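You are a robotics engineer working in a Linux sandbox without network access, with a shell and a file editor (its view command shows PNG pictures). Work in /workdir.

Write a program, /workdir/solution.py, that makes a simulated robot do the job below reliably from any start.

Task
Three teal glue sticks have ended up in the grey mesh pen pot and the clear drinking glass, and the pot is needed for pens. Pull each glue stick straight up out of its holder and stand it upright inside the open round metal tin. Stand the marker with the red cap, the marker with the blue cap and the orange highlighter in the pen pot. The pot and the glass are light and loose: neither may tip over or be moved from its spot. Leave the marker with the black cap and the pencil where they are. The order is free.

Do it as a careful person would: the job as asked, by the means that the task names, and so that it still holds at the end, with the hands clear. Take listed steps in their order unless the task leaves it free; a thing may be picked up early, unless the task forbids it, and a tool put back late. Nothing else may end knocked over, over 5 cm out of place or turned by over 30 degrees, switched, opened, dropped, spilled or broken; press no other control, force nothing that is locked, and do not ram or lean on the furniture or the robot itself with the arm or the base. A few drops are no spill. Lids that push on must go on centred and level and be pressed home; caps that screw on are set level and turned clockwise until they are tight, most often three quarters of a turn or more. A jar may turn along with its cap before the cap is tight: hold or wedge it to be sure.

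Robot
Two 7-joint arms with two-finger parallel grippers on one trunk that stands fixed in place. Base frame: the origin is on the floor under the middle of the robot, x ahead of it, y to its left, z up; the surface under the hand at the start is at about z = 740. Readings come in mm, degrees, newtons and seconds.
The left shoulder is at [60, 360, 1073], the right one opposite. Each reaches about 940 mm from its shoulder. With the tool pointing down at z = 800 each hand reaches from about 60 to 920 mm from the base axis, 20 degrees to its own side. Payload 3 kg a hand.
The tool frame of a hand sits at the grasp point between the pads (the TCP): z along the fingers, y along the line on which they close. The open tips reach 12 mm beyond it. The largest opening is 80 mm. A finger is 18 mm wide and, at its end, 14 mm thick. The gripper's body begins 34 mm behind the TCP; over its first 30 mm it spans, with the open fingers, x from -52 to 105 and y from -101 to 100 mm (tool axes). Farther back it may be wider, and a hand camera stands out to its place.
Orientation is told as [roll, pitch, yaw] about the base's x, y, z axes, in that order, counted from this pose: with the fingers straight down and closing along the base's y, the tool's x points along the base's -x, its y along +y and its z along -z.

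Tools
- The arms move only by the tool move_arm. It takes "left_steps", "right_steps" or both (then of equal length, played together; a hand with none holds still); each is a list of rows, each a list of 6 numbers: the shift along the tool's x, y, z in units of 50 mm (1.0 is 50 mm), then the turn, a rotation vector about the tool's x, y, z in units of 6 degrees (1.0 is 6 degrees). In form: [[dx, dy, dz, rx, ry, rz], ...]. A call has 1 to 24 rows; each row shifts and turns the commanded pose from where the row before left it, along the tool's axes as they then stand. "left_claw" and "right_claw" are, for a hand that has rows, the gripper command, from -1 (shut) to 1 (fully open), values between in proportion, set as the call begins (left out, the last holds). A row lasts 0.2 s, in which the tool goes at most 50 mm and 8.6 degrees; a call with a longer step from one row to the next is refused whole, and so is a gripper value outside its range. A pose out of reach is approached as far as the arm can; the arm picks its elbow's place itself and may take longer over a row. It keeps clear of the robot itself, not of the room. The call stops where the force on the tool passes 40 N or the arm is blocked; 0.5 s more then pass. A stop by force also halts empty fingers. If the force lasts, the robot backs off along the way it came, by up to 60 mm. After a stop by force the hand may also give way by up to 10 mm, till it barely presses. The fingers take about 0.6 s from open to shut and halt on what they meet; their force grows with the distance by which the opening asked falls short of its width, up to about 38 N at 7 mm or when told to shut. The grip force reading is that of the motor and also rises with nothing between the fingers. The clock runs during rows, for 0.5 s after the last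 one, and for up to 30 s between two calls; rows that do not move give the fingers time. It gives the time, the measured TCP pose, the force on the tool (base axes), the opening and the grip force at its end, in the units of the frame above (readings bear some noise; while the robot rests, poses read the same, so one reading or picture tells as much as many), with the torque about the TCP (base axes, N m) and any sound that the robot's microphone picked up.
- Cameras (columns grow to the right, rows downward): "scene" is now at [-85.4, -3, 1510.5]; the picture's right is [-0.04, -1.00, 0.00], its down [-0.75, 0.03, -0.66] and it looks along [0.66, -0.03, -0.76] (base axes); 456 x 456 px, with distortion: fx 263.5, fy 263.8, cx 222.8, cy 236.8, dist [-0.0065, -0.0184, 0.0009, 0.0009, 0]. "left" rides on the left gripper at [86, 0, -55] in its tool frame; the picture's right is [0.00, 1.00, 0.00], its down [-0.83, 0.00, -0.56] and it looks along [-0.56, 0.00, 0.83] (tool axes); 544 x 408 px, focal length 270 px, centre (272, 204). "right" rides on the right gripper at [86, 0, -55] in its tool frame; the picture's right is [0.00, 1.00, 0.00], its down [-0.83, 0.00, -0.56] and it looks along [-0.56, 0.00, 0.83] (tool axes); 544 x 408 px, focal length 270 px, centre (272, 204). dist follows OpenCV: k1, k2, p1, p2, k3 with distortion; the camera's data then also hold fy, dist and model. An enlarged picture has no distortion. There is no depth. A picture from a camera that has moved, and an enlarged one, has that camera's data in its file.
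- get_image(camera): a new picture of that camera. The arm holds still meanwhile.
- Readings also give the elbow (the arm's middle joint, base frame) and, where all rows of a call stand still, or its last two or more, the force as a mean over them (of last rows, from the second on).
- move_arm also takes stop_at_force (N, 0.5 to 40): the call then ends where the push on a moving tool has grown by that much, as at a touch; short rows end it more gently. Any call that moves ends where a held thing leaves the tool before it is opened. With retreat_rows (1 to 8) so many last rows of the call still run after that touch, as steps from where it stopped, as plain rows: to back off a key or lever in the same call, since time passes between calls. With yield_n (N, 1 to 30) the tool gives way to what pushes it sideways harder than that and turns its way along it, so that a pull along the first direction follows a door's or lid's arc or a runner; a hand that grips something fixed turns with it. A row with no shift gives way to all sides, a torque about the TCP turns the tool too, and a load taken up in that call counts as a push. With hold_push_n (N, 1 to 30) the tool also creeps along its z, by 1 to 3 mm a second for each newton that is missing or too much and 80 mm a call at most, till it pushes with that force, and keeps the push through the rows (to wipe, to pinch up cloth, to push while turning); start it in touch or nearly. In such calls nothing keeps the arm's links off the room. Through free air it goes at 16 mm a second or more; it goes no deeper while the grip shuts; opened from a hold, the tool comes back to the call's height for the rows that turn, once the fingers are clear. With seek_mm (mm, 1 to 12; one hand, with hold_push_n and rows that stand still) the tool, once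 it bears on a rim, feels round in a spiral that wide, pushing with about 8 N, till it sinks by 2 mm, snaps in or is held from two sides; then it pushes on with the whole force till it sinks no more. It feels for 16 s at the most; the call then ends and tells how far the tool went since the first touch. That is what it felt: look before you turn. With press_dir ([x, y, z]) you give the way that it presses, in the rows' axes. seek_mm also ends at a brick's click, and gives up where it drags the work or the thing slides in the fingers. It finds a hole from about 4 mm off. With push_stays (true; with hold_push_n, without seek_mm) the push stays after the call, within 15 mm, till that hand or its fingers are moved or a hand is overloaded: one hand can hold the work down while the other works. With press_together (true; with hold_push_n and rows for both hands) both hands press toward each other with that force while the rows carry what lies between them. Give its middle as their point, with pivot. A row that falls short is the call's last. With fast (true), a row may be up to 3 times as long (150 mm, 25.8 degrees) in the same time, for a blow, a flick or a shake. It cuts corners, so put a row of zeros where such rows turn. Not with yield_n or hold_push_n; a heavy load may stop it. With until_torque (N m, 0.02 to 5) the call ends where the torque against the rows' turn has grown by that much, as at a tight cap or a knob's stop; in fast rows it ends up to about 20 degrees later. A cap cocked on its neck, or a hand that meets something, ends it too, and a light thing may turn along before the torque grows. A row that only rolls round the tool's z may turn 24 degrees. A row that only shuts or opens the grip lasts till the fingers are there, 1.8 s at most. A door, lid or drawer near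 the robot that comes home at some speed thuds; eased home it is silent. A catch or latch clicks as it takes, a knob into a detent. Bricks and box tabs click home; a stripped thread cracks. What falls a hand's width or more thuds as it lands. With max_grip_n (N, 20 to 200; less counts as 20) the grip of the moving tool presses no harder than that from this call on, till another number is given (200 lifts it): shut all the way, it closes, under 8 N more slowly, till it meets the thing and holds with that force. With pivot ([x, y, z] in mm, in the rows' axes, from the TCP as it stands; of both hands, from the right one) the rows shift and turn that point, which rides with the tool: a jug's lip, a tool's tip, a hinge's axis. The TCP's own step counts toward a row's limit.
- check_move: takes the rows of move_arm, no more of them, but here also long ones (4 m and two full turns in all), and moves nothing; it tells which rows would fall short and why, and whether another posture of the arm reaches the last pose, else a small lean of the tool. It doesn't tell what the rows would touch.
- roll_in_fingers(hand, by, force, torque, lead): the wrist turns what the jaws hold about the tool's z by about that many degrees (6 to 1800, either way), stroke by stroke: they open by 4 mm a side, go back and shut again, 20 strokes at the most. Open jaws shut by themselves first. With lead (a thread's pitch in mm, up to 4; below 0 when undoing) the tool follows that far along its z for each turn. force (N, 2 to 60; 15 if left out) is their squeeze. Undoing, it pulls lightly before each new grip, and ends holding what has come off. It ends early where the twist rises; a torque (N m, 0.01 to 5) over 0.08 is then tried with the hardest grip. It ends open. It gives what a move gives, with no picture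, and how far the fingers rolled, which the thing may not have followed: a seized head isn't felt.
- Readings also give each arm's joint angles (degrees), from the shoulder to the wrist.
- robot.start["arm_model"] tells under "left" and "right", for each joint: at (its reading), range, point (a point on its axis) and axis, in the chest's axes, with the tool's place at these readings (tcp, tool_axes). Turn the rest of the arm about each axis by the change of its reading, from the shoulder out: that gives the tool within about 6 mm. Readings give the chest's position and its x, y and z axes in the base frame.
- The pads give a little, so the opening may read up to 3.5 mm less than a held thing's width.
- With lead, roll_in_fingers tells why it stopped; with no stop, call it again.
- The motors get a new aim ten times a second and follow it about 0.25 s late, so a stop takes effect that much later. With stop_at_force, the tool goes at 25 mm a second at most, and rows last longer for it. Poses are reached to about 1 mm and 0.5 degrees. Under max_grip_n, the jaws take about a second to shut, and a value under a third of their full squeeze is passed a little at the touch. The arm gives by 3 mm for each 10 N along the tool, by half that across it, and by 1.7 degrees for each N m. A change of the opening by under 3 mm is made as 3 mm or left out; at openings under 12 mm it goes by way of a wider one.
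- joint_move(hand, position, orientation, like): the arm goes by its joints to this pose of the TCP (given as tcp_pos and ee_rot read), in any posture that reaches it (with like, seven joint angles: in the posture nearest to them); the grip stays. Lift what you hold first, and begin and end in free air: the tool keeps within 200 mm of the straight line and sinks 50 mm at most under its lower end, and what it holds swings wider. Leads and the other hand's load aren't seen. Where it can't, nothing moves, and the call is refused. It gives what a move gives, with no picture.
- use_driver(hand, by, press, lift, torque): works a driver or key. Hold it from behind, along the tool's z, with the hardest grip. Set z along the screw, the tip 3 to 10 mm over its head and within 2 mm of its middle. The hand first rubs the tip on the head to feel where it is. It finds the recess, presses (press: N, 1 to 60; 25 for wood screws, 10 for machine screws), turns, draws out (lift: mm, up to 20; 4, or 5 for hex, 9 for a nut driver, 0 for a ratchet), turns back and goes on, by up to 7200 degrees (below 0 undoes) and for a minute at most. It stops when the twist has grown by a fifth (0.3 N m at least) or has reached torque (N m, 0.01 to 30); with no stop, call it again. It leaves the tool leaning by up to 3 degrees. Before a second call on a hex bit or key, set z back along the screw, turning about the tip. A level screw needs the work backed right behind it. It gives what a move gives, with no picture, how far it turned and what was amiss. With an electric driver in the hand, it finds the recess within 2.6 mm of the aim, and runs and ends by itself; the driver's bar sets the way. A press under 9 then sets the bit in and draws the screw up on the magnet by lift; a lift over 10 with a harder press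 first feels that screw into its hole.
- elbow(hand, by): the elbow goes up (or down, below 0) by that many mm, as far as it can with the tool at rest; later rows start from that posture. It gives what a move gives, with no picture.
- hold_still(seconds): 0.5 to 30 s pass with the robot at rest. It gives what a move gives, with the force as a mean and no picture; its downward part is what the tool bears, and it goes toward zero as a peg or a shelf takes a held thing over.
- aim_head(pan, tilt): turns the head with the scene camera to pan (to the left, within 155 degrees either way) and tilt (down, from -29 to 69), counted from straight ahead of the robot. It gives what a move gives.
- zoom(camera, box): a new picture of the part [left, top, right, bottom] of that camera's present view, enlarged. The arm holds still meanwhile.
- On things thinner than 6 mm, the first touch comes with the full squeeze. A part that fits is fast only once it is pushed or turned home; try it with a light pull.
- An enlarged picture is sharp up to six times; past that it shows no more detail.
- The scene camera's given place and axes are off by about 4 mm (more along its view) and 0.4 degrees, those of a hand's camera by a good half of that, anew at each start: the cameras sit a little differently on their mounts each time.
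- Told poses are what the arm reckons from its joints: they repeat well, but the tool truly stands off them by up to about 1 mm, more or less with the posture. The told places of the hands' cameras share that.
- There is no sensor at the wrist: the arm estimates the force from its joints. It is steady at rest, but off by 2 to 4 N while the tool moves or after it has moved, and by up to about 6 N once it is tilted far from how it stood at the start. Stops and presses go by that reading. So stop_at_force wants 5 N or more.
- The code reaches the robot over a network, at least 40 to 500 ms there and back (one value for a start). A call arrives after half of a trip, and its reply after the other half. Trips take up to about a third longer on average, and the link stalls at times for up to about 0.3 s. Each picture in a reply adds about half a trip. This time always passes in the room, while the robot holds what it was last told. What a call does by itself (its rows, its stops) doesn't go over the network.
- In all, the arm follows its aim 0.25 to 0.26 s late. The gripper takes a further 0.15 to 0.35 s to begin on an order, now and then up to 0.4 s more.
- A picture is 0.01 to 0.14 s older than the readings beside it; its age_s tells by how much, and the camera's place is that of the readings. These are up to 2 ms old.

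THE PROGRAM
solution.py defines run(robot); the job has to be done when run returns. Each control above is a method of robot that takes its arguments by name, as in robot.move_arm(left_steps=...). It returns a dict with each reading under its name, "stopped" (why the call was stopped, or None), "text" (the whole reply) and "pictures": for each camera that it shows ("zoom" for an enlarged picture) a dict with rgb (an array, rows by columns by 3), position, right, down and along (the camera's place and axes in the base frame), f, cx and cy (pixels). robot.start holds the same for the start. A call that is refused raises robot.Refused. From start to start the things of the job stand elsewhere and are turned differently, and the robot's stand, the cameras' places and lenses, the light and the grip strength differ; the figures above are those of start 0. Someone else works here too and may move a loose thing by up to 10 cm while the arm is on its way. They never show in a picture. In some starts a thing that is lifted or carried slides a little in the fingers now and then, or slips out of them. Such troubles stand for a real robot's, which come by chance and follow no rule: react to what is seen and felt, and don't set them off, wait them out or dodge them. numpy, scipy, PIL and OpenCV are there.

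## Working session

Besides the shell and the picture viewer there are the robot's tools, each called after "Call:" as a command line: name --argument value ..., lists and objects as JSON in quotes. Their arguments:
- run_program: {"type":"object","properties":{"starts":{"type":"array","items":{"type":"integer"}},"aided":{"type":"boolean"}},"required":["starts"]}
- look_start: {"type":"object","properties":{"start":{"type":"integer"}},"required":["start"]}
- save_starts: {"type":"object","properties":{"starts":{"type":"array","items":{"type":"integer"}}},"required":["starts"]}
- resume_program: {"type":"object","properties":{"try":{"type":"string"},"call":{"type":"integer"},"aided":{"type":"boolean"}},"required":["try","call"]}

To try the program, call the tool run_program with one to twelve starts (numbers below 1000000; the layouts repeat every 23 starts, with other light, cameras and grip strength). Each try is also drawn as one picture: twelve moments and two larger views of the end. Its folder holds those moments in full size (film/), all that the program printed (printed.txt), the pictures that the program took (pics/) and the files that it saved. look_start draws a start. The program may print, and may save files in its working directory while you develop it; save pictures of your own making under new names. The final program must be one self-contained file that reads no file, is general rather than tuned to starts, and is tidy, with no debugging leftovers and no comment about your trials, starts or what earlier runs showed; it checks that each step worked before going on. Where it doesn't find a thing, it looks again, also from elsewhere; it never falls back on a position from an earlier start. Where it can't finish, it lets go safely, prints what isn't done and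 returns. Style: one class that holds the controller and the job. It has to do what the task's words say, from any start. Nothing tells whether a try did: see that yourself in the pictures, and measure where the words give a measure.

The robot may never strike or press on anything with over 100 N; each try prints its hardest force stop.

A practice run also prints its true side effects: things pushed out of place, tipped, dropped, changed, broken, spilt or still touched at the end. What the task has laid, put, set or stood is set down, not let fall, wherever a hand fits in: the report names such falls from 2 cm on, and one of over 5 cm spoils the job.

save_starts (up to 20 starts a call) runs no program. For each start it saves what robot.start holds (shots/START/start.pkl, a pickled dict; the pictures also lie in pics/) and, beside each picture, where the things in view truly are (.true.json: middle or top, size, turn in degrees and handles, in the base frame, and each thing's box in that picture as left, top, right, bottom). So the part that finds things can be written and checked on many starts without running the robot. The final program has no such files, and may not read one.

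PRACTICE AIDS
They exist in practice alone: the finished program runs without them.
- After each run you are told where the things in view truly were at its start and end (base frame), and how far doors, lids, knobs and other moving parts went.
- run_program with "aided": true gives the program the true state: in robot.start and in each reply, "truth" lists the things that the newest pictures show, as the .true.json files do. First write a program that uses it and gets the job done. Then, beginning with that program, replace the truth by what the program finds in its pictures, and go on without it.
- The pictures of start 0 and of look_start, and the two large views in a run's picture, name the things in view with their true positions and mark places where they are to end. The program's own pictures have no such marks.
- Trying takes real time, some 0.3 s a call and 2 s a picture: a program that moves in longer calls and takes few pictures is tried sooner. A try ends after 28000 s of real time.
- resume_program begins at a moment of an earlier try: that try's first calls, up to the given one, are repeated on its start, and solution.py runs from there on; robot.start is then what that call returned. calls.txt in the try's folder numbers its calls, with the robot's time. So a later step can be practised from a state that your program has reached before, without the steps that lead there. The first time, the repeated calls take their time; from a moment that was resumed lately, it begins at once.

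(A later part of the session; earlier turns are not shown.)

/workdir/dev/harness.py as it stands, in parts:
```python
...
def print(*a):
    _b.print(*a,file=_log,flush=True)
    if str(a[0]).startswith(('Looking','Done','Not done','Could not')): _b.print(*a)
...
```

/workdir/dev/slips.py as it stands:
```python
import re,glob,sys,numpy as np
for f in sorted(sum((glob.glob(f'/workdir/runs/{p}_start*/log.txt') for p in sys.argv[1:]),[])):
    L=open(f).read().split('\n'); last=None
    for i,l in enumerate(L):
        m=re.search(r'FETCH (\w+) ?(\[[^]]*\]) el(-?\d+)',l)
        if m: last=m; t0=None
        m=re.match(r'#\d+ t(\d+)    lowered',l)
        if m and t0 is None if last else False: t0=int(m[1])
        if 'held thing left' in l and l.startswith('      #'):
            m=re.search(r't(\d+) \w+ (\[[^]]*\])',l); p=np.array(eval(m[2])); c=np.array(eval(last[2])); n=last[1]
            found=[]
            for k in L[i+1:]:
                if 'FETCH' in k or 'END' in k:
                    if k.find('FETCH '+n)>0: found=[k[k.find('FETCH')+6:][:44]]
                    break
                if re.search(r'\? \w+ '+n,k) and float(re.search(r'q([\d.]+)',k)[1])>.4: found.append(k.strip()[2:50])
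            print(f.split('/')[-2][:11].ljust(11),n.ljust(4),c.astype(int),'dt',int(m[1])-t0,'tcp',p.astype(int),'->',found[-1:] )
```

Call:
run_program --starts '[100,101,102,103,104,105,106,107,108,109,110,111]'

```text
start 100: the program ran to its end; ended at 481 s after 238 calls; force stops 0; side effects: none; picture: runs/023_start100/film.png
truly, at the start (base frame, mm): glue stick middle [625.0, 50.0, 792.0], turned -90.0 degrees; tin top [569.0, -108.0, 744.0], turned 83.0 degrees; glue stick middle [655.0, 50.0, 792.0], turned -90.0 degrees; glue stick middle [630.0, -300.0, 800.0], turned -90.0 degrees; marker pen middle [510.0, 33.0, 749.0], turned -10.0 degrees; pen pot middle [640.0, 50.0, 789.0], turned -90.0 degrees; highlighter middle [506.0, 184.0, 748.0], turned 170.0 degrees; marker pen middle [583.0, 441.0, 749.0], turned -53.0 degrees; tumbler middle [630.0, -300.0, 786.0], turned -90.0 degrees; cable tin middle [569.0, -108.0, 775.0], turned 83.0 degrees; printer scan button middle [861.0, 492.0, 913.0], slid to -0.0 (shut 0.0, open 2.0); backing of the explore sticker middle [762.0, 178.0, 740.0], turned -97.0 degrees; clear hello sticker middle [774.0, 331.0, 740.0], turned -77.0 degrees; clear explore sticker middle [761.0, 169.0, 740.0], turned -97.0 degrees; backing of the hello sticker middle [772.0, 340.0, 740.0], turned -77.0 degrees; printer copy button middle [844.0, 514.0, 913.0], slid to -0.0 (shut 0.0, open 2.0)
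truly, at the end (base frame, mm): glue stick middle [601.0, -107.0, 792.0], turned -130.0 degrees; tin top [569.0, -108.0, 744.0], turned 83.0 degrees; glue stick middle [552.0, -79.0, 792.0], turned -130.0 degrees; glue stick middle [551.0, -136.0, 792.0], turned 10.0 degrees; marker pen middle [629.0, 28.0, 811.0], turned 114.0 degrees; pen pot middle [640.0, 50.0, 789.0], turned -90.0 degrees; highlighter middle [661.0, 54.0, 805.0], turned -84.0 degrees; marker pen middle [626.0, 64.0, 811.0], turned -68.0 degrees; tumbler middle [630.0, -300.0, 786.0], turned -90.0 degrees; printer copy button middle [844.0, 514.0, 913.0], slid to -0.0 (shut 0.0, open 2.0); printer scan button middle [861.0, 492.0, 913.0], slid to -0.0 (shut 0.0, open 2.0); printer test button middle [878.0, 470.0, 913.0], slid to -0.0 (shut 0.0, open 2.0)
truly, parts that move: printer scan button slides from 0 (shut) to 2 (open) mm: -0 at the start, -0 to -0 on the way, -0 at the end; printer copy button slides from 0 (shut) to 2 (open) mm: -0 at the start, -0 to -0 on the way, -0 at the end; printer power button slides from 0 (shut) to 2 (open) mm: -0 at the start, -0 to -0 on the way, -0 at the end; printer test button slides from 0 (shut) to 2 (open) mm: -0 at the start, -0 to -0 on the way, -0 at the end; printer stop button slides from 0 (shut) to 2 (open) mm: -0 at the start, -0 to -0 on the way, -0 at the end
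Done.

start 101: the program ran to its end; ended at 527 s after 257 calls; force stops 0; side effects: none; picture: runs/023_start101/film.png
truly, at the start (base frame, mm): glue stick middle [675.0, -50.0, 792.0], turned -90.0 degrees; tin top [662.0, -224.0, 744.0], turned 78.0 degrees; glue stick middle [705.0, -50.0, 792.0], turned -90.0 degrees; glue stick middle [680.0, -400.0, 800.0], turned -90.0 degrees; marker pen middle [561.0, 100.0, 749.0], turned -48.0 degrees; pen pot middle [690.0, -50.0, 789.0], turned -90.0 degrees; highlighter middle [618.0, 251.0, 748.0], turned -51.0 degrees; marker pen middle [701.0, 165.0, 749.0], turned -96.0 degrees; tumbler middle [680.0, -400.0, 786.0], turned -90.0 degrees; cable tin middle [662.0, -224.0, 775.0], turned 78.0 degrees; clear cables sticker middle [819.0, -244.0, 740.0], turned -106.0 degrees; backing of the cables sticker middle [822.0, -235.0, 740.0], turned -106.0 degrees; lake photo middle [827.0, -415.0, 740.0], turned -84.0 degrees
truly, at the end (base frame, mm): glue stick middle [693.0, -223.0, 792.0], turned -80.0 degrees; tin top [662.0, -224.0, 744.0], turned 78.0 degrees; glue stick middle [645.0, -196.0, 792.0], turned -70.0 degrees; glue stick middle [645.0, -252.0, 792.0], turned -50.0 degrees; marker pen middle [679.0, -75.0, 812.0], turned -61.0 degrees; pen pot middle [690.0, -50.0, 789.0], turned -90.0 degrees; highlighter middle [710.0, -48.0, 805.0], turned -76.0 degrees; marker pen middle [678.0, -36.0, 811.0], turned -39.0 degrees; tumbler middle [680.0, -400.0, 786.0], turned -90.0 degrees; cable tin middle [662.0, -224.0, 775.0], turned 78.0 degrees
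truly, parts that move: printer scan button slides from 0 (shut) to 2 (open) mm: -0 at the start, -0 to -0 on the way, -0 at the end; printer power button slides from 0 (shut) to 2 (open) mm: -0 at the start, -0 to -0 on the way, -0 at the end; printer copy button slides from 0 (shut) to 2 (open) mm: -0 at the start, -0 to -0 on the way, -0 at the end; printer test button slides from 0 (shut) to 2 (open) mm: -0 at the start, -0 to -0 on the way, -0 at the end; printer stop button slides from 0 (shut) to 2 (open) mm: -0 at the start, -0 to -0 on the way, -0 at the end
Looking again: the blue marker is not where it was.
Done.

start 102: the program ran to its end; ended at 478 s after 239 calls; force stops 0; side effects: none; picture: runs/023_start102/film.png
truly, at the start (base frame, mm): glue stick middle [675.0, 0.0, 792.0], turned -90.0 degrees; tin top [646.0, -215.0, 744.0], turned 91.0 degrees; glue stick middle [705.0, 0.0, 792.0], turned -90.0 degrees; glue stick middle [680.0, -350.0, 800.0], turned -90.0 degrees; marker pen middle [576.0, -91.0, 749.0], turned 1.0 degrees; pen pot middle [690.0, 0.0, 789.0], turned -90.0 degrees; highlighter middle [608.0, 266.0, 748.0], turned -118.0 degrees; marker pen middle [734.0, 429.0, 749.0], turned 113.0 degrees; tumbler middle [680.0, -350.0, 786.0], turned -90.0 degrees; printer power button middle [876.0, 486.0, 913.0], slid to -0.0 (shut 0.0, open 2.0); printer stop button middle [946.0, 399.0, 913.0], slid to -0.0 (shut 0.0, open 2.0); cable tin middle [646.0, -215.0, 775.0], turned 91.0 degrees; clear hello sticker middle [824.0, 281.0, 740.0], turned -77.0 degrees; backing of the hello sticker middle [822.0, 290.0, 740.0], turned -77.0 degrees; backing of the explore sticker middle [812.0, 128.0, 740.0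], turned -97.0 degrees; clear explore sticker middle [811.0, 119.0, 740.0], turned -97.0 degrees
truly, at the end (base frame, mm): glue stick middle [678.0, -215.0, 792.0], turned -80.0 degrees; tin top [646.0, -215.0, 744.0], turned 91.0 degrees; glue stick middle [629.0, -187.0, 792.0], turned -70.0 degrees; glue stick middle [628.0, -245.0, 792.0], turned 10.0 degrees; marker pen middle [682.0, -18.0, 811.0], turned -84.0 degrees; pen pot middle [690.0, 0.0, 789.0], turned -90.0 degrees; highlighter middle [712.0, 3.0, 805.0], turned -93.0 degrees; marker pen middle [676.0, 19.0, 811.0], turned -75.0 degrees; tumbler middle [680.0, -350.0, 786.0], turned -90.0 degrees; cable tin middle [646.0, -215.0, 775.0], turned 91.0 degrees; printer power button middle [876.0, 486.0, 913.0], slid to -0.0 (shut 0.0, open 2.0)
truly, parts that move: printer power button slides from 0 (shut) to 2 (open) mm: -0 at the start, -0 to -0 on the way, -0 at the end; printer stop button slides from 0 (shut) to 2 (open) mm: -0 at the start, -0 to -0 on the way, -0 at the end; printer copy button slides from 0 (shut) to 2 (open) mm: -0 at the start, -0 to -0 on the way, -0 at the end; printer paper flap turns from 0 (shut) to 90 (open) degrees: 90 at the start, 90 to 90 on the way, 90 at the end; printer tray extension slides from 0 (shut) to 82 (open) mm: 0 at the start, 0 to 0 on the way, 0 at the end; printer scanner unit turns from 0 (shut) to 62 (open) degrees: -0 at the start, -0 to -0 on the way, -0 at the end; printer scan button slides from 0 (shut) to 2 (open) mm: -0 at the start, -0 to -0 on the way, -0 at the end; printer test button slides from 0 (shut) to 2 (open) mm: -0 at the start, -0 to -0 on the way, -0 at the end
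Done.

start 103: the program ran to its end; ended at 576 s after 234 calls; force stops 0; side effects: none; picture: runs/023_start103/film.png
truly, at the start (base frame, mm): glue stick middle [625.0, 50.0, 792.0], turned -90.0 degrees; tin top [553.0, -110.0, 744.0], turned -100.0 degrees; glue stick middle [655.0, 50.0, 792.0], turned -90.0 degrees; glue stick middle [630.0, -300.0, 800.0], turned -90.0 degrees; marker pen middle [576.0, 243.0, 749.0], turned -151.0 degrees; pen pot middle [640.0, 50.0, 789.0], turned -90.0 degrees; highlighter middle [647.0, 449.0, 748.0], turned -49.0 degrees; marker pen middle [702.0, 295.0, 749.0], turned -90.0 degrees; tumbler middle [630.0, -300.0, 786.0], turned -90.0 degrees; cable tin middle [553.0, -110.0, 775.0], turned -100.0 degrees; clear cables sticker middle [769.0, -144.0, 740.0], turned -106.0 degrees; backing of the cables sticker middle [772.0, -135.0, 740.0], turned -106.0 degrees; lake photo middle [777.0, -315.0, 740.0], turned -84.0 degrees; clear grow sticker middle [805.0, 19.0, 740.0], turned -59.0 degrees; backing of the grow sticker middle [800.0, 27.0, 740.0], turned -59.0 degrees; printer power button middle [826.0, 536.0, 913.0], slid to -0.0 (shut 0.0, open 2.0)
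truly, at the end (base frame, mm): glue stick middle [584.0, -111.0, 792.0], turned -130.0 degrees; tin top [553.0, -110.0, 744.0], turned -100.0 degrees; glue stick middle [536.0, -83.0, 792.0], turned -130.0 degrees; glue stick middle [536.0, -138.0, 792.0], turned 10.0 degrees; marker pen middle [631.0, 33.0, 811.0], turned -85.0 degrees; pen pot middle [640.0, 50.0, 789.0], turned -90.0 degrees; highlighter middle [626.0, 67.0, 805.0], turned -76.0 degrees; marker pen middle [658.0, 46.0, 811.0], turned -96.0 degrees; tumbler middle [630.0, -300.0, 786.0], turned -90.0 degrees; printer copy button middle [844.0, 514.0, 913.0], slid to -0.0 (shut 0.0, open 2.0); printer scan button middle [861.0, 492.0, 913.0], slid to -0.0 (shut 0.0, open 2.0); cable tin middle [553.0, -110.0, 775.0], turned -100.0 degrees; printer test button middle [878.0, 470.0, 913.0], slid to -0.0 (shut 0.0, open 2.0)
truly, parts that move: printer power button slides from 0 (shut) to 2 (open) mm: -0 at the start, -0 to -0 on the way, -0 at the end; printer stop button slides from 0 (shut) to 2 (open) mm: -0 at the start, -0 to -0 on the way, -0 at the end; printer copy button slides from 0 (shut) to 2 (open) mm: -0 at the start, -0 to -0 on the way, -0 at the end; printer scan button slides from 0 (shut) to 2 (open) mm: -0 at the start, -0 to -0 on the way, -0 at the end; printer test button slides from 0 (shut) to 2 (open) mm: -0 at the start, -0 to -0 on the way, -0 at the end
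Done.

start 104: the program ran to its end; ended at 694 s after 311 calls; force stops 0; side effects: none; picture: runs/023_start104/film.png
truly, at the start (base frame, mm): glue stick middle [675.0, 50.0, 792.0], turned -90.0 degrees; tin top [590.0, -125.0, 744.0], turned 125.0 degrees; glue stick middle [705.0, 50.0, 792.0], turned -90.0 degrees; glue stick middle [680.0, -300.0, 800.0], turned -90.0 degrees; marker pen middle [567.0, 135.0, 749.0], turned -78.0 degrees; pen pot middle [690.0, 50.0, 789.0], turned -90.0 degrees; highlighter middle [538.0, 314.0, 748.0], turned -77.0 degrees; marker pen middle [694.0, 189.0, 749.0], turned 151.0 degrees; tumbler middle [680.0, -300.0, 786.0], turned -90.0 degrees; cable tin middle [590.0, -125.0, 775.0], turned 125.0 degrees; backing of the explore sticker middle [812.0, 178.0, 740.0], turned -97.0 degrees; clear explore sticker middle [811.0, 169.0, 740.0], turned -97.0 degrees; clear hello sticker middle [824.0, 331.0, 740.0], turned -77.0 degrees; backing of the hello sticker middle [822.0, 340.0, 740.0], turned -77.0 degrees; printer stop button middle [946.0, 448.0, 913.0], slid to -0.0 (shut 0.0, open 2.0); printer power button middle [876.0, 536.0, 913.0], slid to -0.0 (shut 0.0, open 2.0)
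truly, at the end (base frame, mm): glue stick middle [624.0, -126.0, 792.0], turned -130.0 degrees; tin top [590.0, -125.0, 744.0], turned 125.0 degrees; glue stick middle [573.0, -96.0, 792.0], turned -130.0 degrees; glue stick middle [572.0, -152.0, 792.0], turned 25.0 degrees; marker pen middle [684.0, 31.0, 811.0], turned -85.0 degrees; pen pot middle [690.0, 50.0, 789.0], turned -90.0 degrees; highlighter middle [710.0, 53.0, 805.0], turned -85.0 degrees; marker pen middle [680.0, 68.0, 811.0], turned -75.0 degrees; tumbler middle [680.0, -300.0, 786.0], turned -90.0 degrees; cable tin middle [590.0, -125.0, 775.0], turned 125.0 degrees
truly, parts that move: printer stop button slides from 0 (shut) to 2 (open) mm: -0 at the start, -0 to -0 on the way, -0 at the end; printer power button slides from 0 (shut) to 2 (open) mm: -0 at the start, -0 to -0 on the way, -0 at the end; top pedestal drawer slides from 0 (shut) to 455 (open) mm: 0 at the start, 0 to 0 on the way, 0 at the end; printer copy button slides from 0 (shut) to 2 (open) mm: -0 at the start, -0 to -0 on the way, -0 at the end; printer scan button slides from 0 (shut) to 2 (open) mm: -0 at the start, -0 to -0 on the way, -0 at the end; printer test button slides from 0 (shut) to 2 (open) mm: -0 at the start, -0 to -0 on the way, -0 at the end
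Looking again: the red marker left the fingers.
Looking again: the blue marker is not where it was.
Done.

start 105: the program ran to its end; ended at 726 s after 316 calls; force stops 0; side effects: none; picture: runs/023_start105/film.png
truly, at the start (base frame, mm): glue stick middle [675.0, 50.0, 792.0], turned -90.0 degrees; tin top [669.0, -105.0, 744.0], turned -87.0 degrees; glue stick middle [705.0, 50.0, 792.0], turned -90.0 degrees; glue stick middle [680.0, -300.0, 800.0], turned -90.0 degrees; marker pen middle [551.0, 90.0, 749.0], turned -100.0 degrees; pen pot middle [690.0, 50.0, 789.0], turned -90.0 degrees; highlighter middle [679.0, 349.0, 748.0], turned 14.0 degrees; marker pen middle [659.0, 194.0, 749.0], turned 31.0 degrees; tumbler middle [680.0, -300.0, 786.0], turned -90.0 degrees; cable tin middle [669.0, -105.0, 775.0], turned -87.0 degrees
truly, at the end (base frame, mm): glue stick middle [701.0, -105.0, 792.0], turned -70.0 degrees; tin top [669.0, -105.0, 744.0], turned -87.0 degrees; glue stick middle [654.0, -77.0, 792.0], turned -130.0 degrees; glue stick middle [653.0, -135.0, 792.0], turned -50.0 degrees; marker pen middle [683.0, 33.0, 811.0], turned -85.0 degrees; pen pot middle [690.0, 50.0, 789.0], turned -90.0 degrees; highlighter middle [678.0, 69.0, 805.0], turned -65.0 degrees; marker pen middle [709.0, 51.0, 811.0], turned -96.0 degrees; tumbler middle [680.0, -300.0, 786.0], turned -90.0 degrees
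truly, parts that move: printer power button slides from 0 (shut) to 2 (open) mm: -0 at the start, -0 to -0 on the way, -0 at the end; printer copy button slides from 0 (shut) to 2 (open) mm: -0 at the start, -0 to -0 on the way, -0 at the end; printer scan button slides from 0 (shut) to 2 (open) mm: -0 at the start, -0 to -0 on the way, -0 at the end; printer test button slides from 0 (shut) to 2 (open) mm: -0 at the start, -0 to -0 on the way, -0 at the end; printer stop button slides from 0 (shut) to 2 (open) mm: -0 at the start, -0 to -0 on the way, -0 at the end
Looking again: the fingers did not close on the red marker.
Looking again: the red marker was drawn into the open.
Done.

start 106: the program ran to its end; ended at 498 s after 234 calls; force stops 0; side effects: none; picture: runs/023_start106/film.png
truly, at the start (base frame, mm): glue stick middle [675.0, 0.0, 792.0], turned -90.0 degrees; tin top [665.0, -189.0, 744.0], turned 178.0 degrees; glue stick middle [705.0, 0.0, 792.0], turned -90.0 degrees; glue stick middle [680.0, -350.0, 800.0], turned -90.0 degrees; marker pen middle [550.0, 82.0, 749.0], turned -70.0 degrees; pen pot middle [690.0, 0.0, 789.0], turned -90.0 degrees; highlighter middle [661.0, 170.0, 748.0], turned 64.0 degrees; marker pen middle [695.0, 385.0, 749.0], turned 104.0 degrees; tumbler middle [680.0, -350.0, 786.0], turned -90.0 degrees; clear hello sticker middle [824.0, 281.0, 740.0], turned -77.0 degrees; cable tin middle [665.0, -189.0, 775.0], turned 178.0 degrees; backing of the hello sticker middle [822.0, 290.0, 740.0], turned -77.0 degrees; backing of the explore sticker middle [812.0, 128.0, 740.0], turned -97.0 degrees; clear explore sticker middle [811.0, 119.0, 740.0], turned -97.0 degrees; printer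 test button middle [928.0, 420.0, 913.0], slid to -0.0 (shut 0.0, open 2.0); printer stop button middle [946.0, 398.0, 913.0], slid to -0.0 (shut 0.0, open 2.0)
truly, at the end (base frame, mm): glue stick middle [696.0, -189.0, 792.0], turned -80.0 degrees; tin top [665.0, -189.0, 744.0], turned 178.0 degrees; glue stick middle [647.0, -160.0, 792.0], turned -70.0 degrees; glue stick middle [648.0, -217.0, 792.0], turned -110.0 degrees; marker pen middle [681.0, -20.0, 811.0], turned 126.0 degrees; pen pot middle [690.0, 0.0, 789.0], turned -90.0 degrees; highlighter middle [711.0, 1.0, 805.0], turned -86.0 degrees; marker pen middle [679.0, 20.0, 811.0], turned -87.0 degrees; tumbler middle [680.0, -350.0, 786.0], turned -90.0 degrees; cable tin middle [665.0, -189.0, 775.0], turned 178.0 degrees; printer power button middle [876.0, 486.0, 913.0], slid to -0.0 (shut 0.0, open 2.0)
truly, parts that move: printer test button slides from 0 (shut) to 2 (open) mm: -0 at the start, -0 to -0 on the way, -0 at the end; printer stop button slides from 0 (shut) to 2 (open) mm: -0 at the start, -0 to -0 on the way, -0 at the end; printer power button slides from 0 (shut) to 2 (open) mm: -0 at the start, -0 to -0 on the way, -0 at the end; printer copy button slides from 0 (shut) to 2 (open) mm: -0 at the start, -0 to -0 on the way, -0 at the end; printer paper flap turns from 0 (shut) to 90 (open) degrees: 90 at the start, 90 to 90 on the way, 90 at the end; printer scan button slides from 0 (shut) to 2 (open) mm: -0 at the start, -0 to -0 on the way, -0 at the end
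Done.

start 107: the program ran to its end; ended at 558 s after 278 calls; force stops 0; side effects: none; picture: runs/023_start107/film.png
truly, at the start (base frame, mm): glue stick middle [675.0, 0.0, 792.0], turned -90.0 degrees; tin top [612.0, -178.0, 744.0], turned 103.0 degrees; glue stick middle [705.0, 0.0, 792.0], turned -90.0 degrees; glue stick middle [680.0, -350.0, 800.0], turned -90.0 degrees; marker pen middle [621.0, 17.0, 749.0], turned 96.0 degrees; pen pot middle [690.0, 0.0, 789.0], turned -90.0 degrees; highlighter middle [564.0, 347.0, 748.0], turned 96.0 degrees; marker pen middle [629.0, 377.0, 749.0], turned 113.0 degrees; tumbler middle [680.0, -350.0, 786.0], turned -90.0 degrees; cable tin middle [612.0, -178.0, 775.0], turned 103.0 degrees; clear cables sticker middle [819.0, -194.0, 740.0], turned -106.0 degrees; backing of the cables sticker middle [822.0, -185.0, 740.0], turned -106.0 degrees; lake photo middle [827.0, -365.0, 740.0], turned -84.0 degrees
truly, at the end (base frame, mm): glue stick middle [647.0, -178.0, 792.0], turned -70.0 degrees; tin top [612.0, -178.0, 744.0], turned 103.0 degrees; glue stick middle [595.0, -150.0, 792.0], turned -130.0 degrees; glue stick middle [595.0, -207.0, 792.0], turned -50.0 degrees; marker pen middle [680.0, -17.0, 811.0], turned 114.0 degrees; pen pot middle [690.0, 0.0, 789.0], turned -90.0 degrees; highlighter middle [710.0, 3.0, 805.0], turned -93.0 degrees; marker pen middle [680.0, 16.0, 811.0], turned -85.0 degrees; tumbler middle [680.0, -350.0, 786.0], turned -90.0 degrees; cable tin middle [612.0, -178.0, 775.0], turned 103.0 degrees
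truly, parts that move: printer copy button slides from 0 (shut) to 2 (open) mm: -0 at the start, -0 to -0 on the way, -0 at the end; printer power button slides from 0 (shut) to 2 (open) mm: -0 at the start, -0 to -0 on the way, -0 at the end; printer stop button slides from 0 (shut) to 2 (open) mm: -0 at the start, -0 to -0 on the way, -0 at the end; printer scan button slides from 0 (shut) to 2 (open) mm: -0 at the start, -0 to -0 on the way, -0 at the end; printer test button slides from 0 (shut) to 2 (open) mm: -0 at the start, -0 to -0 on the way, -0 at the end
Looking again: the red marker left the fingers.
Done.

start 108: the program ran to its end; ended at 455 s after 240 calls; force stops 0; side effects: none; picture: runs/023_start108/film.png
truly, at the start (base frame, mm): glue stick middle [675.0, 0.0, 792.0], turned -90.0 degrees; tin top [608.0, -199.0, 744.0], turned -1.0 degrees; glue stick middle [705.0, 0.0, 792.0], turned -90.0 degrees; glue stick middle [680.0, -350.0, 800.0], turned -90.0 degrees; marker pen middle [521.0, -27.0, 749.0], turned -89.0 degrees; pen pot middle [690.0, 0.0, 789.0], turned -90.0 degrees; highlighter middle [611.0, 110.0, 748.0], turned 29.0 degrees; marker pen middle [649.0, 400.0, 749.0], turned -178.0 degrees; tumbler middle [680.0, -350.0, 786.0], turned -90.0 degrees; cable tin middle [608.0, -199.0, 775.0], turned -1.0 degrees; printer scan button middle [911.0, 442.0, 913.0], slid to -0.0 (shut 0.0, open 2.0); printer test button middle [928.0, 420.0, 913.0], slid to -0.0 (shut 0.0, open 2.0)
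truly, at the end (base frame, mm): glue stick middle [642.0, -200.0, 792.0], turned -70.0 degrees; tin top [608.0, -199.0, 744.0], turned -1.0 degrees; glue stick middle [592.0, -171.0, 792.0], turned -130.0 degrees; glue stick middle [591.0, -228.0, 792.0], turned -50.0 degrees; marker pen middle [680.0, -19.0, 811.0], turned 95.0 degrees; pen pot middle [690.0, 0.0, 789.0], turned -90.0 degrees; highlighter middle [711.0, 5.0, 805.0], turned -86.0 degrees; marker pen middle [680.0, 17.0, 811.0], turned -74.0 degrees; tumbler middle [680.0, -350.0, 786.0], turned -90.0 degrees; cable tin middle [608.0, -199.0, 775.0], turned -1.0 degrees; printer power button middle [876.0, 486.0, 913.0], slid to -0.0 (shut 0.0, open 2.0)
truly, parts that move: printer scan button slides from 0 (shut) to 2 (open) mm: -0 at the start, -0 to -0 on the way, -0 at the end; printer test button slides from 0 (shut) to 2 (open) mm: -0 at the start, -0 to -0 on the way, -0 at the end; printer power button slides from 0 (shut) to 2 (open) mm: -0 at the start, -0 to -0 on the way, -0 at the end; printer copy button slides from 0 (shut) to 2 (open) mm: -0 at the start, -0 to -0 on the way, -0 at the end; printer stop button slides from 0 (shut) to 2 (open) mm: -0 at the start, -0 to -0 on the way, -0 at the end; printer paper flap turns from 0 (shut) to 90 (open) degrees: 90 at the start, 90 to 90 on the way, 90 at the end
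Done.

start 109: the program ran to its end; ended at 538 s after 264 calls; force stops 0; side effects: none; picture: runs/023_start109/film.png
truly, at the start (base frame, mm): glue stick middle [675.0, -50.0, 792.0], turned -90.0 degrees; tin top [612.0, -236.0, 744.0], turned 174.0 degrees; glue stick middle [705.0, -50.0, 792.0], turned -90.0 degrees; glue stick middle [680.0, -400.0, 800.0], turned -90.0 degrees; marker pen middle [653.0, 97.0, 749.0], turned -134.0 degrees; pen pot middle [690.0, -50.0, 789.0], turned -90.0 degrees; highlighter middle [534.0, 363.0, 748.0], turned 93.0 degrees; marker pen middle [705.0, 348.0, 749.0], turned 63.0 degrees; tumbler middle [680.0, -400.0, 786.0], turned -90.0 degrees; printer copy button middle [894.0, 414.0, 913.0], slid to -0.0 (shut 0.0, open 2.0); printer scan button middle [911.0, 392.0, 913.0], slid to -0.0 (shut 0.0, open 2.0); printer test button middle [928.0, 370.0, 913.0], slid to -0.0 (shut 0.0, open 2.0); cable tin middle [612.0, -236.0, 775.0], turned 174.0 degrees; printer stop button middle [946.0, 348.0, 913.0], slid to -0.0 (shut 0.0, open 2.0); backing of the hello sticker middle [822.0, 240.0, 740.0], turned -77.0 degrees; clear hello sticker middle [824.0, 231.0, 740.0], turned -77.0 degrees
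truly, at the end (base frame, mm): glue stick middle [646.0, -237.0, 792.0], turned -80.0 degrees; tin top [612.0, -236.0, 744.0], turned 174.0 degrees; glue stick middle [596.0, -208.0, 792.0], turned -170.0 degrees; glue stick middle [595.0, -266.0, 792.0], turned -95.0 degrees; marker pen middle [713.0, -49.0, 811.0], turned -92.0 degrees; pen pot middle [690.0, -50.0, 789.0], turned -90.0 degrees; highlighter middle [685.0, -69.0, 805.0], turned -103.0 degrees; marker pen middle [679.0, -33.0, 811.0], turned -83.0 degrees; tumbler middle [680.0, -400.0, 786.0], turned -90.0 degrees; cable tin middle [612.0, -236.0, 775.0], turned 174.0 degrees
truly, parts that move: printer copy button slides from 0 (shut) to 2 (open) mm: -0 at the start, -0 to -0 on the way, -0 at the end; printer scan button slides from 0 (shut) to 2 (open) mm: -0 at the start, -0 to -0 on the way, -0 at the end; printer test button slides from 0 (shut) to 2 (open) mm: -0 at the start, -0 to -0 on the way, -0 at the end; printer stop button slides from 0 (shut) to 2 (open) mm: -0 at the start, -0 to -0 on the way, -0 at the end; printer power button slides from 0 (shut) to 2 (open) mm: -0 at the start, -0 to -0 on the way, -0 at the end; printer paper flap turns from 0 (shut) to 90 (open) degrees: 90 at the start, 90 to 90 on the way, 90 at the end
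Looking again: the highlighter is not where it was.
Done.

start 110: the program ran to its end; ended at 466 s after 238 calls; force stops 0; side effects: none; picture: runs/023_start110/film.png
truly, at the start (base frame, mm): glue stick middle [675.0, 50.0, 792.0], turned -90.0 degrees; tin top [640.0, -130.0, 744.0], turned -90.0 degrees; glue stick middle [705.0, 50.0, 792.0], turned -90.0 degrees; glue stick middle [680.0, -300.0, 800.0], turned -90.0 degrees; marker pen middle [531.0, -169.0, 749.0], turned -89.0 degrees; pen pot middle [690.0, 50.0, 789.0], turned -90.0 degrees; highlighter middle [647.0, 287.0, 748.0], turned -41.0 degrees; marker pen middle [679.0, 416.0, 749.0], turned -20.0 degrees; tumbler middle [680.0, -300.0, 786.0], turned -90.0 degrees; cable tin middle [640.0, -130.0, 775.0], turned -90.0 degrees
truly, at the end (base frame, mm): glue stick middle [674.0, -130.0, 792.0], turned -70.0 degrees; tin top [640.0, -130.0, 744.0], turned -90.0 degrees; glue stick middle [623.0, -102.0, 792.0], turned -130.0 degrees; glue stick middle [623.0, -160.0, 792.0], turned -50.0 degrees; marker pen middle [681.0, 33.0, 811.0], turned 124.0 degrees; pen pot middle [690.0, 50.0, 789.0], turned -90.0 degrees; highlighter middle [710.0, 53.0, 805.0], turned -85.0 degrees; marker pen middle [676.0, 68.0, 811.0], turned -66.0 degrees; tumbler middle [680.0, -300.0, 786.0], turned -90.0 degrees
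truly, parts that move: top pedestal drawer slides from 0 (shut) to 455 (open) mm: 0 at the start, 0 to 0 on the way, 0 at the end; printer power button slides from 0 (shut) to 2 (open) mm: -0 at the start, -0 to -0 on the way, -0 at the end; printer scanner unit turns from 0 (shut) to 62 (open) degrees: -0 at the start, -0 to -0 on the way, -0 at the end; printer paper flap turns from 0 (shut) to 90 (open) degrees: 90 at the start, 90 to 90 on the way, 90 at the end; printer copy button slides from 0 (shut) to 2 (open) mm: -0 at the start, -0 to -0 on the way, -0 at the end; printer scan button slides from 0 (shut) to 2 (open) mm: -0 at the start, -0 to -0 on the way, -0 at the end; printer test button slides from 0 (shut) to 2 (open) mm: -0 at the start, -0 to -0 on the way, -0 at the end; printer stop button slides from 0 (shut) to 2 (open) mm: -0 at the start, -0 to -0 on the way, -0 at the end
Done.

start 111: the program ran to its end; ended at 723 s after 325 calls; force stops 0; side effects: none; picture: runs/023_start111/film.png
truly, at the start (base frame, mm): glue stick middle [625.0, 0.0, 792.0], turned -90.0 degrees; tin top [545.0, -186.0, 744.0], turned 150.0 degrees; glue stick middle [655.0, 0.0, 792.0], turned -90.0 degrees; glue stick middle [630.0, -350.0, 800.0], turned -90.0 degrees; marker pen middle [502.0, 99.0, 749.0], turned -99.0 degrees; pen pot middle [640.0, 0.0, 789.0], turned -90.0 degrees; highlighter middle [598.0, 365.0, 748.0], turned 169.0 degrees; marker pen middle [701.0, 280.0, 749.0], turned -93.0 degrees; tumbler middle [630.0, -350.0, 786.0], turned -90.0 degrees; cable tin middle [545.0, -186.0, 775.0], turned 150.0 degrees; printer test button middle [878.0, 420.0, 913.0], slid to -0.0 (shut 0.0, open 2.0); printer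 stop button middle [896.0, 398.0, 913.0], slid to -0.0 (shut 0.0, open 2.0); clear cables sticker middle [769.0, -194.0, 740.0], turned -106.0 degrees; backing of the cables sticker middle [772.0, -185.0, 740.0], turned -106.0 degrees; backing of the hello sticker middle [772.0, 290.0, 740.0], turned -77.0 degrees; clear hello sticker middle [774.0, 281.0, 740.0], turned -77.0 degrees
truly, at the end (base frame, mm): glue stick middle [578.0, -186.0, 792.0], turned -140.0 degrees; tin top [545.0, -186.0, 744.0], turned 150.0 degrees; glue stick middle [529.0, -158.0, 792.0], turned -155.0 degrees; glue stick middle [527.0, -214.0, 792.0], turned -50.0 degrees; marker pen middle [630.0, -20.0, 811.0], turned 96.0 degrees; pen pot middle [640.0, 0.0, 789.0], turned -90.0 degrees; highlighter middle [662.0, 4.0, 805.0], turned -94.0 degrees; marker pen middle [626.0, 15.0, 811.0], turned -76.0 degrees; tumbler middle [630.0, -350.0, 786.0], turned -90.0 degrees; cable tin middle [545.0, -186.0, 775.0], turned 150.0 degrees; printer power button middle [826.0, 486.0, 913.0], slid to -0.0 (shut 0.0, open 2.0); printer copy button middle [844.0, 464.0, 913.0], slid to -0.0 (shut 0.0, open 2.0); printer scan button middle [861.0, 442.0, 913.0], slid to -0.0 (shut 0.0, open 2.0); printer test button middle [878.0, 420.0, 913.0], slid to -0.0 (shut 0.0, open 2.0)
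truly, parts that move: printer test button slides from 0 (shut) to 2 (open) mm: -0 at the start, -0 to -0 on the way, -0 at the end; printer stop button slides from 0 (shut) to 2 (open) mm: -0 at the start, -0 to -0 on the way, -0 at the end; printer power button slides from 0 (shut) to 2 (open) mm: -0 at the start, -0 to -0 on the way, -0 at the end; printer copy button slides from 0 (shut) to 2 (open) mm: -0 at the start, -0 to -0 on the way, -0 at the end; printer scan button slides from 0 (shut) to 2 (open) mm: -0 at the start, -0 to -0 on the way, -0 at the end; top pedestal drawer slides from 0 (shut) to 455 (open) mm: 0 at the start, 0 to 0 on the way, 0 at the end
Looking again: the glue stick left the fingers.
Looking again: the red marker is not where it was.
Looking again: the red marker left the fingers.
Done.
```

View /workdir/runs/023_start105/film.png

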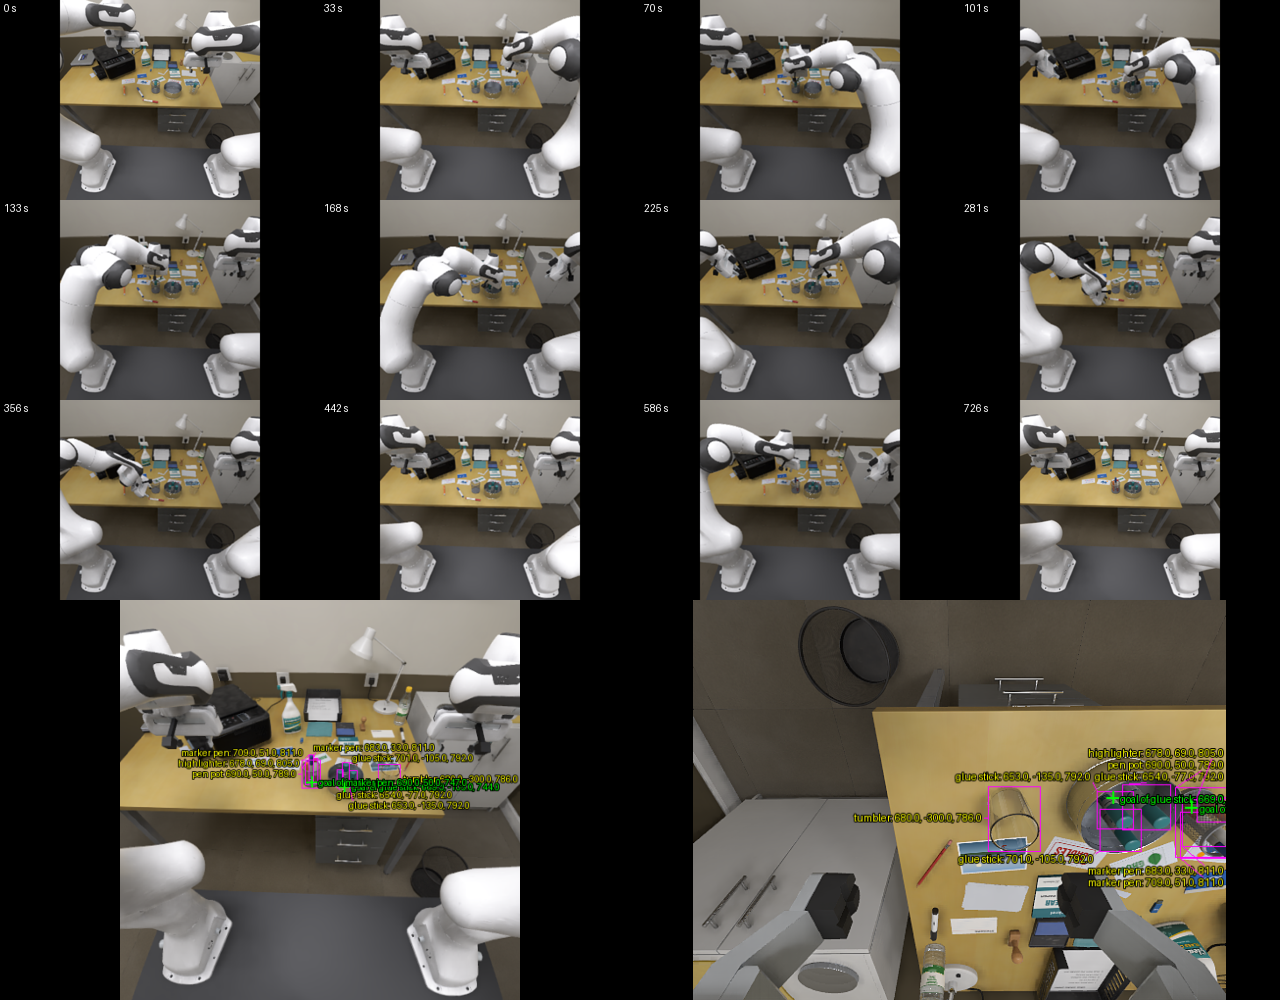

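```bash
cd /workdir/runs; grep -B14 -A3 "did not close" 023_start105/log.txt | cut -c1-200; echo ...; grep -B12 -A3 "drawn into" 023_start105/log.txt | cut -c1-200;  grep STOCK 023_start105/log.txt | cut -c1-200
```

```text
     plan ('right', [650.5, -135.9, 826.7], 'yaw 40 pitch -0 open 31.6 gap 18.8 cost 1.2', '', '', 'tin') 0.0s
      #110 t239 right [650.9, -135.9, 826.6] F [-0.6, -0.1, 2.5] stopped in row 7 (right hand): the force on the tool changed 
#110 t239    lowered off [0.4, -0.0, -0.1] q [23, 34, -2, 109, 2, 37, -20]
#112 t243 inspect right tin (-55, 55)
     tin [668.8, -106.4] q0.64 d0.4 e 
       ? tin glue[702.0, -106.0, 792.0] el90 az0 q0.49
       ? tin glue[653.0, -136.0, 792.0] el90 az0 q0.44
       ? tin glue[654.0, -77.0, 792.0] el90 az0 q0.44
      #117 joint_move left [38, -37, -48, 143, 1, 57, -77] -> [-14, -24, 9, 139, 4, 65, -7]
     plan ('left', [561.1, 137.8, 755.9], 'yaw 79 pitch 30 open 41.4 gap 12.0 cost 2.6', (-1, 30), None, '') 0.0s
#119 t260 FETCH red [552.0, 90.0, 749.0] el0 az-101 q0.80
     refit red [552.0, 89.0, 749.0] el0 az-100 q0.81
     plan ('left', [560.7, 137.2, 755.9], 'yaw 80 pitch 30 open 41.4 gap 12.0 cost 2.7', (-1, 30), None, '') 0.0s
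#128 t278    lowered off [-0.0, 0.1, -0.3] q [-12, 40, 31, 125, 31, 21, 63]
Looking again: the fingers did not close on the red marker.
#133 t288 SURVEY
       ? None red [570.0, 38.0, 749.0] el0 az-99 q0.76
       ? None blue[658.0, 194.0, 749.0] el0 az30 q0.82
...
       ? tin glue[652.0, -136.0, 792.0] el90 az0 q0.43
       ? tin glue[654.0, -77.0, 792.0] el90 az0 q0.43
#150 t331 inspect right pot (-55, 55)
     pot [690.3, 49.4] q0.72 d0.7 e 
     STOCK [('red ', None, [-120.0, -11.0], 0, -99), ('blue', None, [-32.0, 144.0], 0, 30), ('high', None, [-10.0, 299.0], 0, 14)] missing []
     plan None 0.0s
     plan ('left', [580.9, 101.6, 770.5], 'yaw 81 pitch 45 open 0.0 gap 6.5 cost 4.4', None, array([ 8.24061923, 49.31624676, -0.        ]), '') 0.0s
#156 t350 FETCH red [570.0, 38.0, 749.0] el0 az-99 q0.76
     refit red [570.0, 38.0, 749.0] el0 az-100 q0.77
     plan None 0.0s
     plan ('left', [580.8, 101.2, 770.5], 'yaw 80 pitch 45 open 0.0 gap 6.2 cost 4.5', None, array([ 8.26515391, 49.31214081, -0.        ]), '') 0.0s
#166 t373    lowered off [0.6, -0.2, 1.0] q [-24, 49, 43, 119, 33, 26, 58]
Looking again: the red marker was drawn into the open.
#170 t387 SURVEY
     weak glass [680.9, -300.7] 0.35
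       ? None red [575.0, 68.0, 749.0] el0 az-100 q0.77
     STOCK [('red ', None, [-139.0, 40.0], 0, -101), ('blue', None, [-32.0, 144.0], 0, 30), ('high', None, [-11.0, 298.0], 0, 15), ('glue', 'glass', [-10.0, -350.0], 90, 0), ('glue', 'pot', [15.0, -0.
     STOCK [('red ', None, [-120.0, -11.0], 0, -99), ('blue', None, [-32.0, 144.0], 0, 30), ('high', None, [-10.0, 299.0], 0, 14)] missing []
     STOCK [('red ', None, [-116.0, 19.0], 0, -100), ('blue', None, [-32.0, 145.0], 0, 31), ('high', None, [-11.0, 299.0], 0, 15)] missing []
     STOCK [] missing []
```

```bash
cd /workdir/dev; awk 'length>100' main.py | wc -l; awk 'length>110 {print FILENAME":"FNR": "length}' main.py; python3 - <<'E'
import ast,re
s=open('/workdir/dev/main.py').read(); t=ast.parse(s)
names=[n.name for n in ast.walk(t) if isinstance(n,ast.FunctionDef)]+[x.id for n in t.body if isinstance(n,ast.Assign) for x in ast.walk(n.targets[0]) if isinstance(x,ast.Name)]
for n in names:
    c=len(re.findall(r'\b'+n+r'\b',s))
    if c<2: print('unused',n)
for f in ast.walk(t):
    if isinstance(f,ast.FunctionDef):
        st={x.id for x in ast.walk(f) if isinstance(x,ast.Name) and isinstance(x.ctx,ast.Store)}|{a.arg for a in f.args.args}
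        ld={x.id for x in ast.walk(f) if isinstance(x,ast.Name) and isinstance(x.ctx,ast.Load)}
        u=st-ld-{'_','self'}
        if u: print(f.name,u)
print([ (f.name) for f in ast.walk(t) if isinstance(f,ast.FunctionDef) and not ast.get_docstring(f)])
E
```

```text
67
main.py:729: 113
main.py:1140: 114
main.py:1147: 116
main.py:1169: 111
main.py:1238: 113
main.py:1264: 112
unused __init__
['unit', 'ramp', 'bearing', 'altered', 'run', '__init__', 'measured', 'opening', 'holds', 'travel', 'parked', 'make_room_for', 'reaches', 'camera_of', 'hide_fingers', 'holder_points', 'ends', 'foot', 'contents', 'missing', 'map_value', 'nearer_hand', 'not_done', 'contrast', 'score', 'score', 'score', 'distance']
```

```bash
cd /workdir/dev; python3 slips.py 023; sed -n 1125,1180p main.py
```

```text
023_start10 red  [567 136 749] dt 6 tcp [606 181 889] -> ['red [595.0, 136.0, 749.0] el0 az-81 q0.76']
023_start10 red  [621  15 749] dt 3 tcp [613  65 831] -> ['red [618.0, 21.0, 749.0] el0 az95 q0.74']
023_start11 glue [654   0 792] dt 3 tcp [649   0 896] -> ['glue[654.0, 3.0, 792.0] el90 az0 q0.81']
023_start11 red  [545  21 749] dt 3 tcp [549  67 826] -> ['red [546.0, 25.0, 749.0] el0 az-98 q0.71']
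                             (way, pitch) if inset <= kind.grip else None)

    def grip(self, rod, hand, position, axes):
        """A rod as a hand holds it that takes it in this pose."""
        return Record(name=rod.name, kind=rod.kind, hand=hand, width=2 * rod.kind.radius, bumps=[],
                      tail=(rod.tail - position) @ axes * [1, 0, 1], axis=unit(rod.axis @ axes * [1, 0, 1]))

    def grasps(self, rod, others, hands):
        """Rated ways to take a rod, with the cost of bringing it home from that grip."""
        options = self.top_grasps(rod) if abs(rod.axis[2]) > 0.5 else self.side_grasps(rod)
        rated, outlooks = self.rate(list(options), hands, others, 10), {}
        for option in sorted(rated, key=lambda option: option.cost):
            key = option.hand, option.style
            if option.style and key not in outlooks:
                held = self.grip(rod, option.hand, option.position, tool_axes(option.yaw, option.pitch))
                outlooks[key] = min([DETOUR] + [spot.cost for spot in self.releases(held, rod.kind.home, others)])
            option.cost += outlooks.get(key, DETOUR)
        return rated

    def effort(self, rod, others):
        """The cost of bringing a rod home from where it rests; the more hemmed in, the higher."""
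        room = self.clearance(np.array(self.ends(rod)), others).max()
        return min([4 * DETOUR - 0.1 * min(room, 150)] + [option.cost for option in self.grasps(rod, others, SIDE)])

    def drags(self, rod, others, hands):
        """Rated ways to draw a lying rod along its axis, with the shut fingertips pressed on it.

        Tilted fingers bear on it with an edge, which has to lie across the rod.
        """
        kind, line, touches, rated = rod.kind, np.linspace(*self.ends(rod), 12), [], []
        for s, turn, pitch in product((7, 20, kind.length / 2, kind.length - 20, kind.length - 7),
                                      range(0, 360, 15), (0, -25, 20, 35, 45)):
            yaw, askew = bearing(rod.axis) + turn, abs(np.sin(np.radians(turn))) * bool(pitch)
            edge = tool_axes(yaw, pitch) @ [-6.5 * np.sign(pitch), 0, FINGERTIP]
            if askew < 0.75:
                touches.append(self.grasp(rod.tail + s * rod.axis + kind.radius * UP - edge, yaw, pitch,
                                          0, 0, 3 * askew, spare=4.0))
        for way in (1, -1):
            gaps = self.hand_gap("left", touches, others)
            for length in range(25, 126, 25):
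                stroke = way * length * unit(rod.axis * [1, 1, 0])
                if self.clearance(line + stroke, others, 0).min() < kind.radius - 2.5 \
                        or self.map_value("edge", line[6] + stroke) < 55:
                    break
                gaps = np.minimum(gaps, self.hand_gap("left", [altered(touch, position=touch.position + stroke)
                                                               for touch in touches], others))
                if gaps.max() > 0:
                    cost = self.effort(altered(rod, tail=rod.tail + stroke), others) + 0.02 * length
                    rated += self.rate([altered(touch, gap=gap, stroke=stroke, cost=touch.cost + cost)
                                        for touch, gap in zip(touches, gaps) if gap > 0], hands, others, 6)
        return rated

    def hover_height(self, grasp, others):
        """The least height over a grasp at which the wide open hand is well clear of all things."""
        heights = HOVER + np.arange(0, 90, 12)
        gaps = self.hand_gap(grasp.hand, [altered(grasp, position=grasp.position + height * UP, opening=80)
```

```bash
cd /workdir/runs; awk '/TEST DROP glue stick row 5/,/FETCH/' 022_start50/log.txt | cut -c1-150 | grep -v "None"; cat ../dev/exp1.py | head -30
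```

```text
Looking again: TEST DROP glue stick row 5/9 at [607.0, -112.0, 949.0].
#117 t201 SURVEY
#125 t212 inspect right glass (-55, 55)
     glass [680.2, -348.9] q0.74 d0.8 e [0.2, 1.1]
       ? glass glue[680.0, -349.0, 800.0] el90 az0 q0.71 e[0.3, 1.2, 0.5] t0/-90
#130 t226 inspect right tin (-55, 55)
     tin [625.3, -143.6] q0.59 d1.6 e [-0.7, 0.4]
       ? tin glue[628.0, -148.0, 756.0] el0 az-93 q0.49 e[0.6, 0.6, -0.7] t90/178
       ? tin glue[658.0, -143.0, 792.0] el90 az0 q0.43 e[0.2, 0.4, 0.5] t0/-69
#134 t232 inspect right pot (-55, 55)
     pot [690.5, 0.4] q0.64 d0.8 e [0.5, 0.4]
#139 t239 FETCH glue[680.0, -349.0, 800.0] el90 az0 q0.71 e[0.3, 1.2, 0.5] t0/-90


def run(robot):
    J=DeskJob(robot); h='left'; J.missing=lambda n:0
    cmd=J.command
    def command(hand,rows,**o):
        cmd(hand,rows,**o)
        if J.state['stopped'] and 'changed' not in J.state['stopped']: print('   STOP',o,J.state['text'][:420].replace('\n',' '))
    J.command=command
    def pen(near):
        J.travel(h,[near[0]-20,near[1],950])
        T=[t for t in robot.get_image(camera=h)['truth'] if t['name'] in('marker pen','highlighter')]
        t=min(T,key=lambda t:np.linalg.norm(np.array(t['centre'][:2])-near[:2]))
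        return np.array(t['centre'],float),t['yaw'],t
    fingers=finger_points(0).reshape(-1,3)
    def push(near,pitch,side):
        c,az,t=pen(near); R=8.5
        if abs((az+90*side+180)%360-180)>110: az+=180
        out=heading(az); across=heading(az+90*side); yaw=(az+90*side+(180 if pitch<0 else 0)+180)%360-180
        if yaw>110: yaw-=360
        pts=fingers@tool_axes(yaw,pitch).T; lift=3-pts[:,2].min(); tips=pts[pts[:,2]+lift<2*R]
        front=tips[np.argmax(tips@(across-.2*out))]
        p=c+55*out-(R+2.5)*across-front; p[2]=DESK+lift
        J.travel(h,p+40*UP,yaw,pitch); J.lower(h,p)
        ok=J.shift(h,p+40*across,speed=25,guard=8); d=J.measured(h)[0]-p; F=J.state['left_ft_force']
        J.rise(h); c2,az2,_=pen(c)
        print('push',t['name'],pitch,'ok',ok,'hand',round(d@across),F,'pen across %.0f along %.0f turn %.0f'%((c2-c)@across,(c2-c)@out,(az2-az+90)%180-90)); return c2
    def drag(near,pitch,turn,way,N):
        c,az,t=pen(near); R=8.5
        az=(az+90)%180-90; out=heading(az); across=heading(az+90); yaw=az+turn
```

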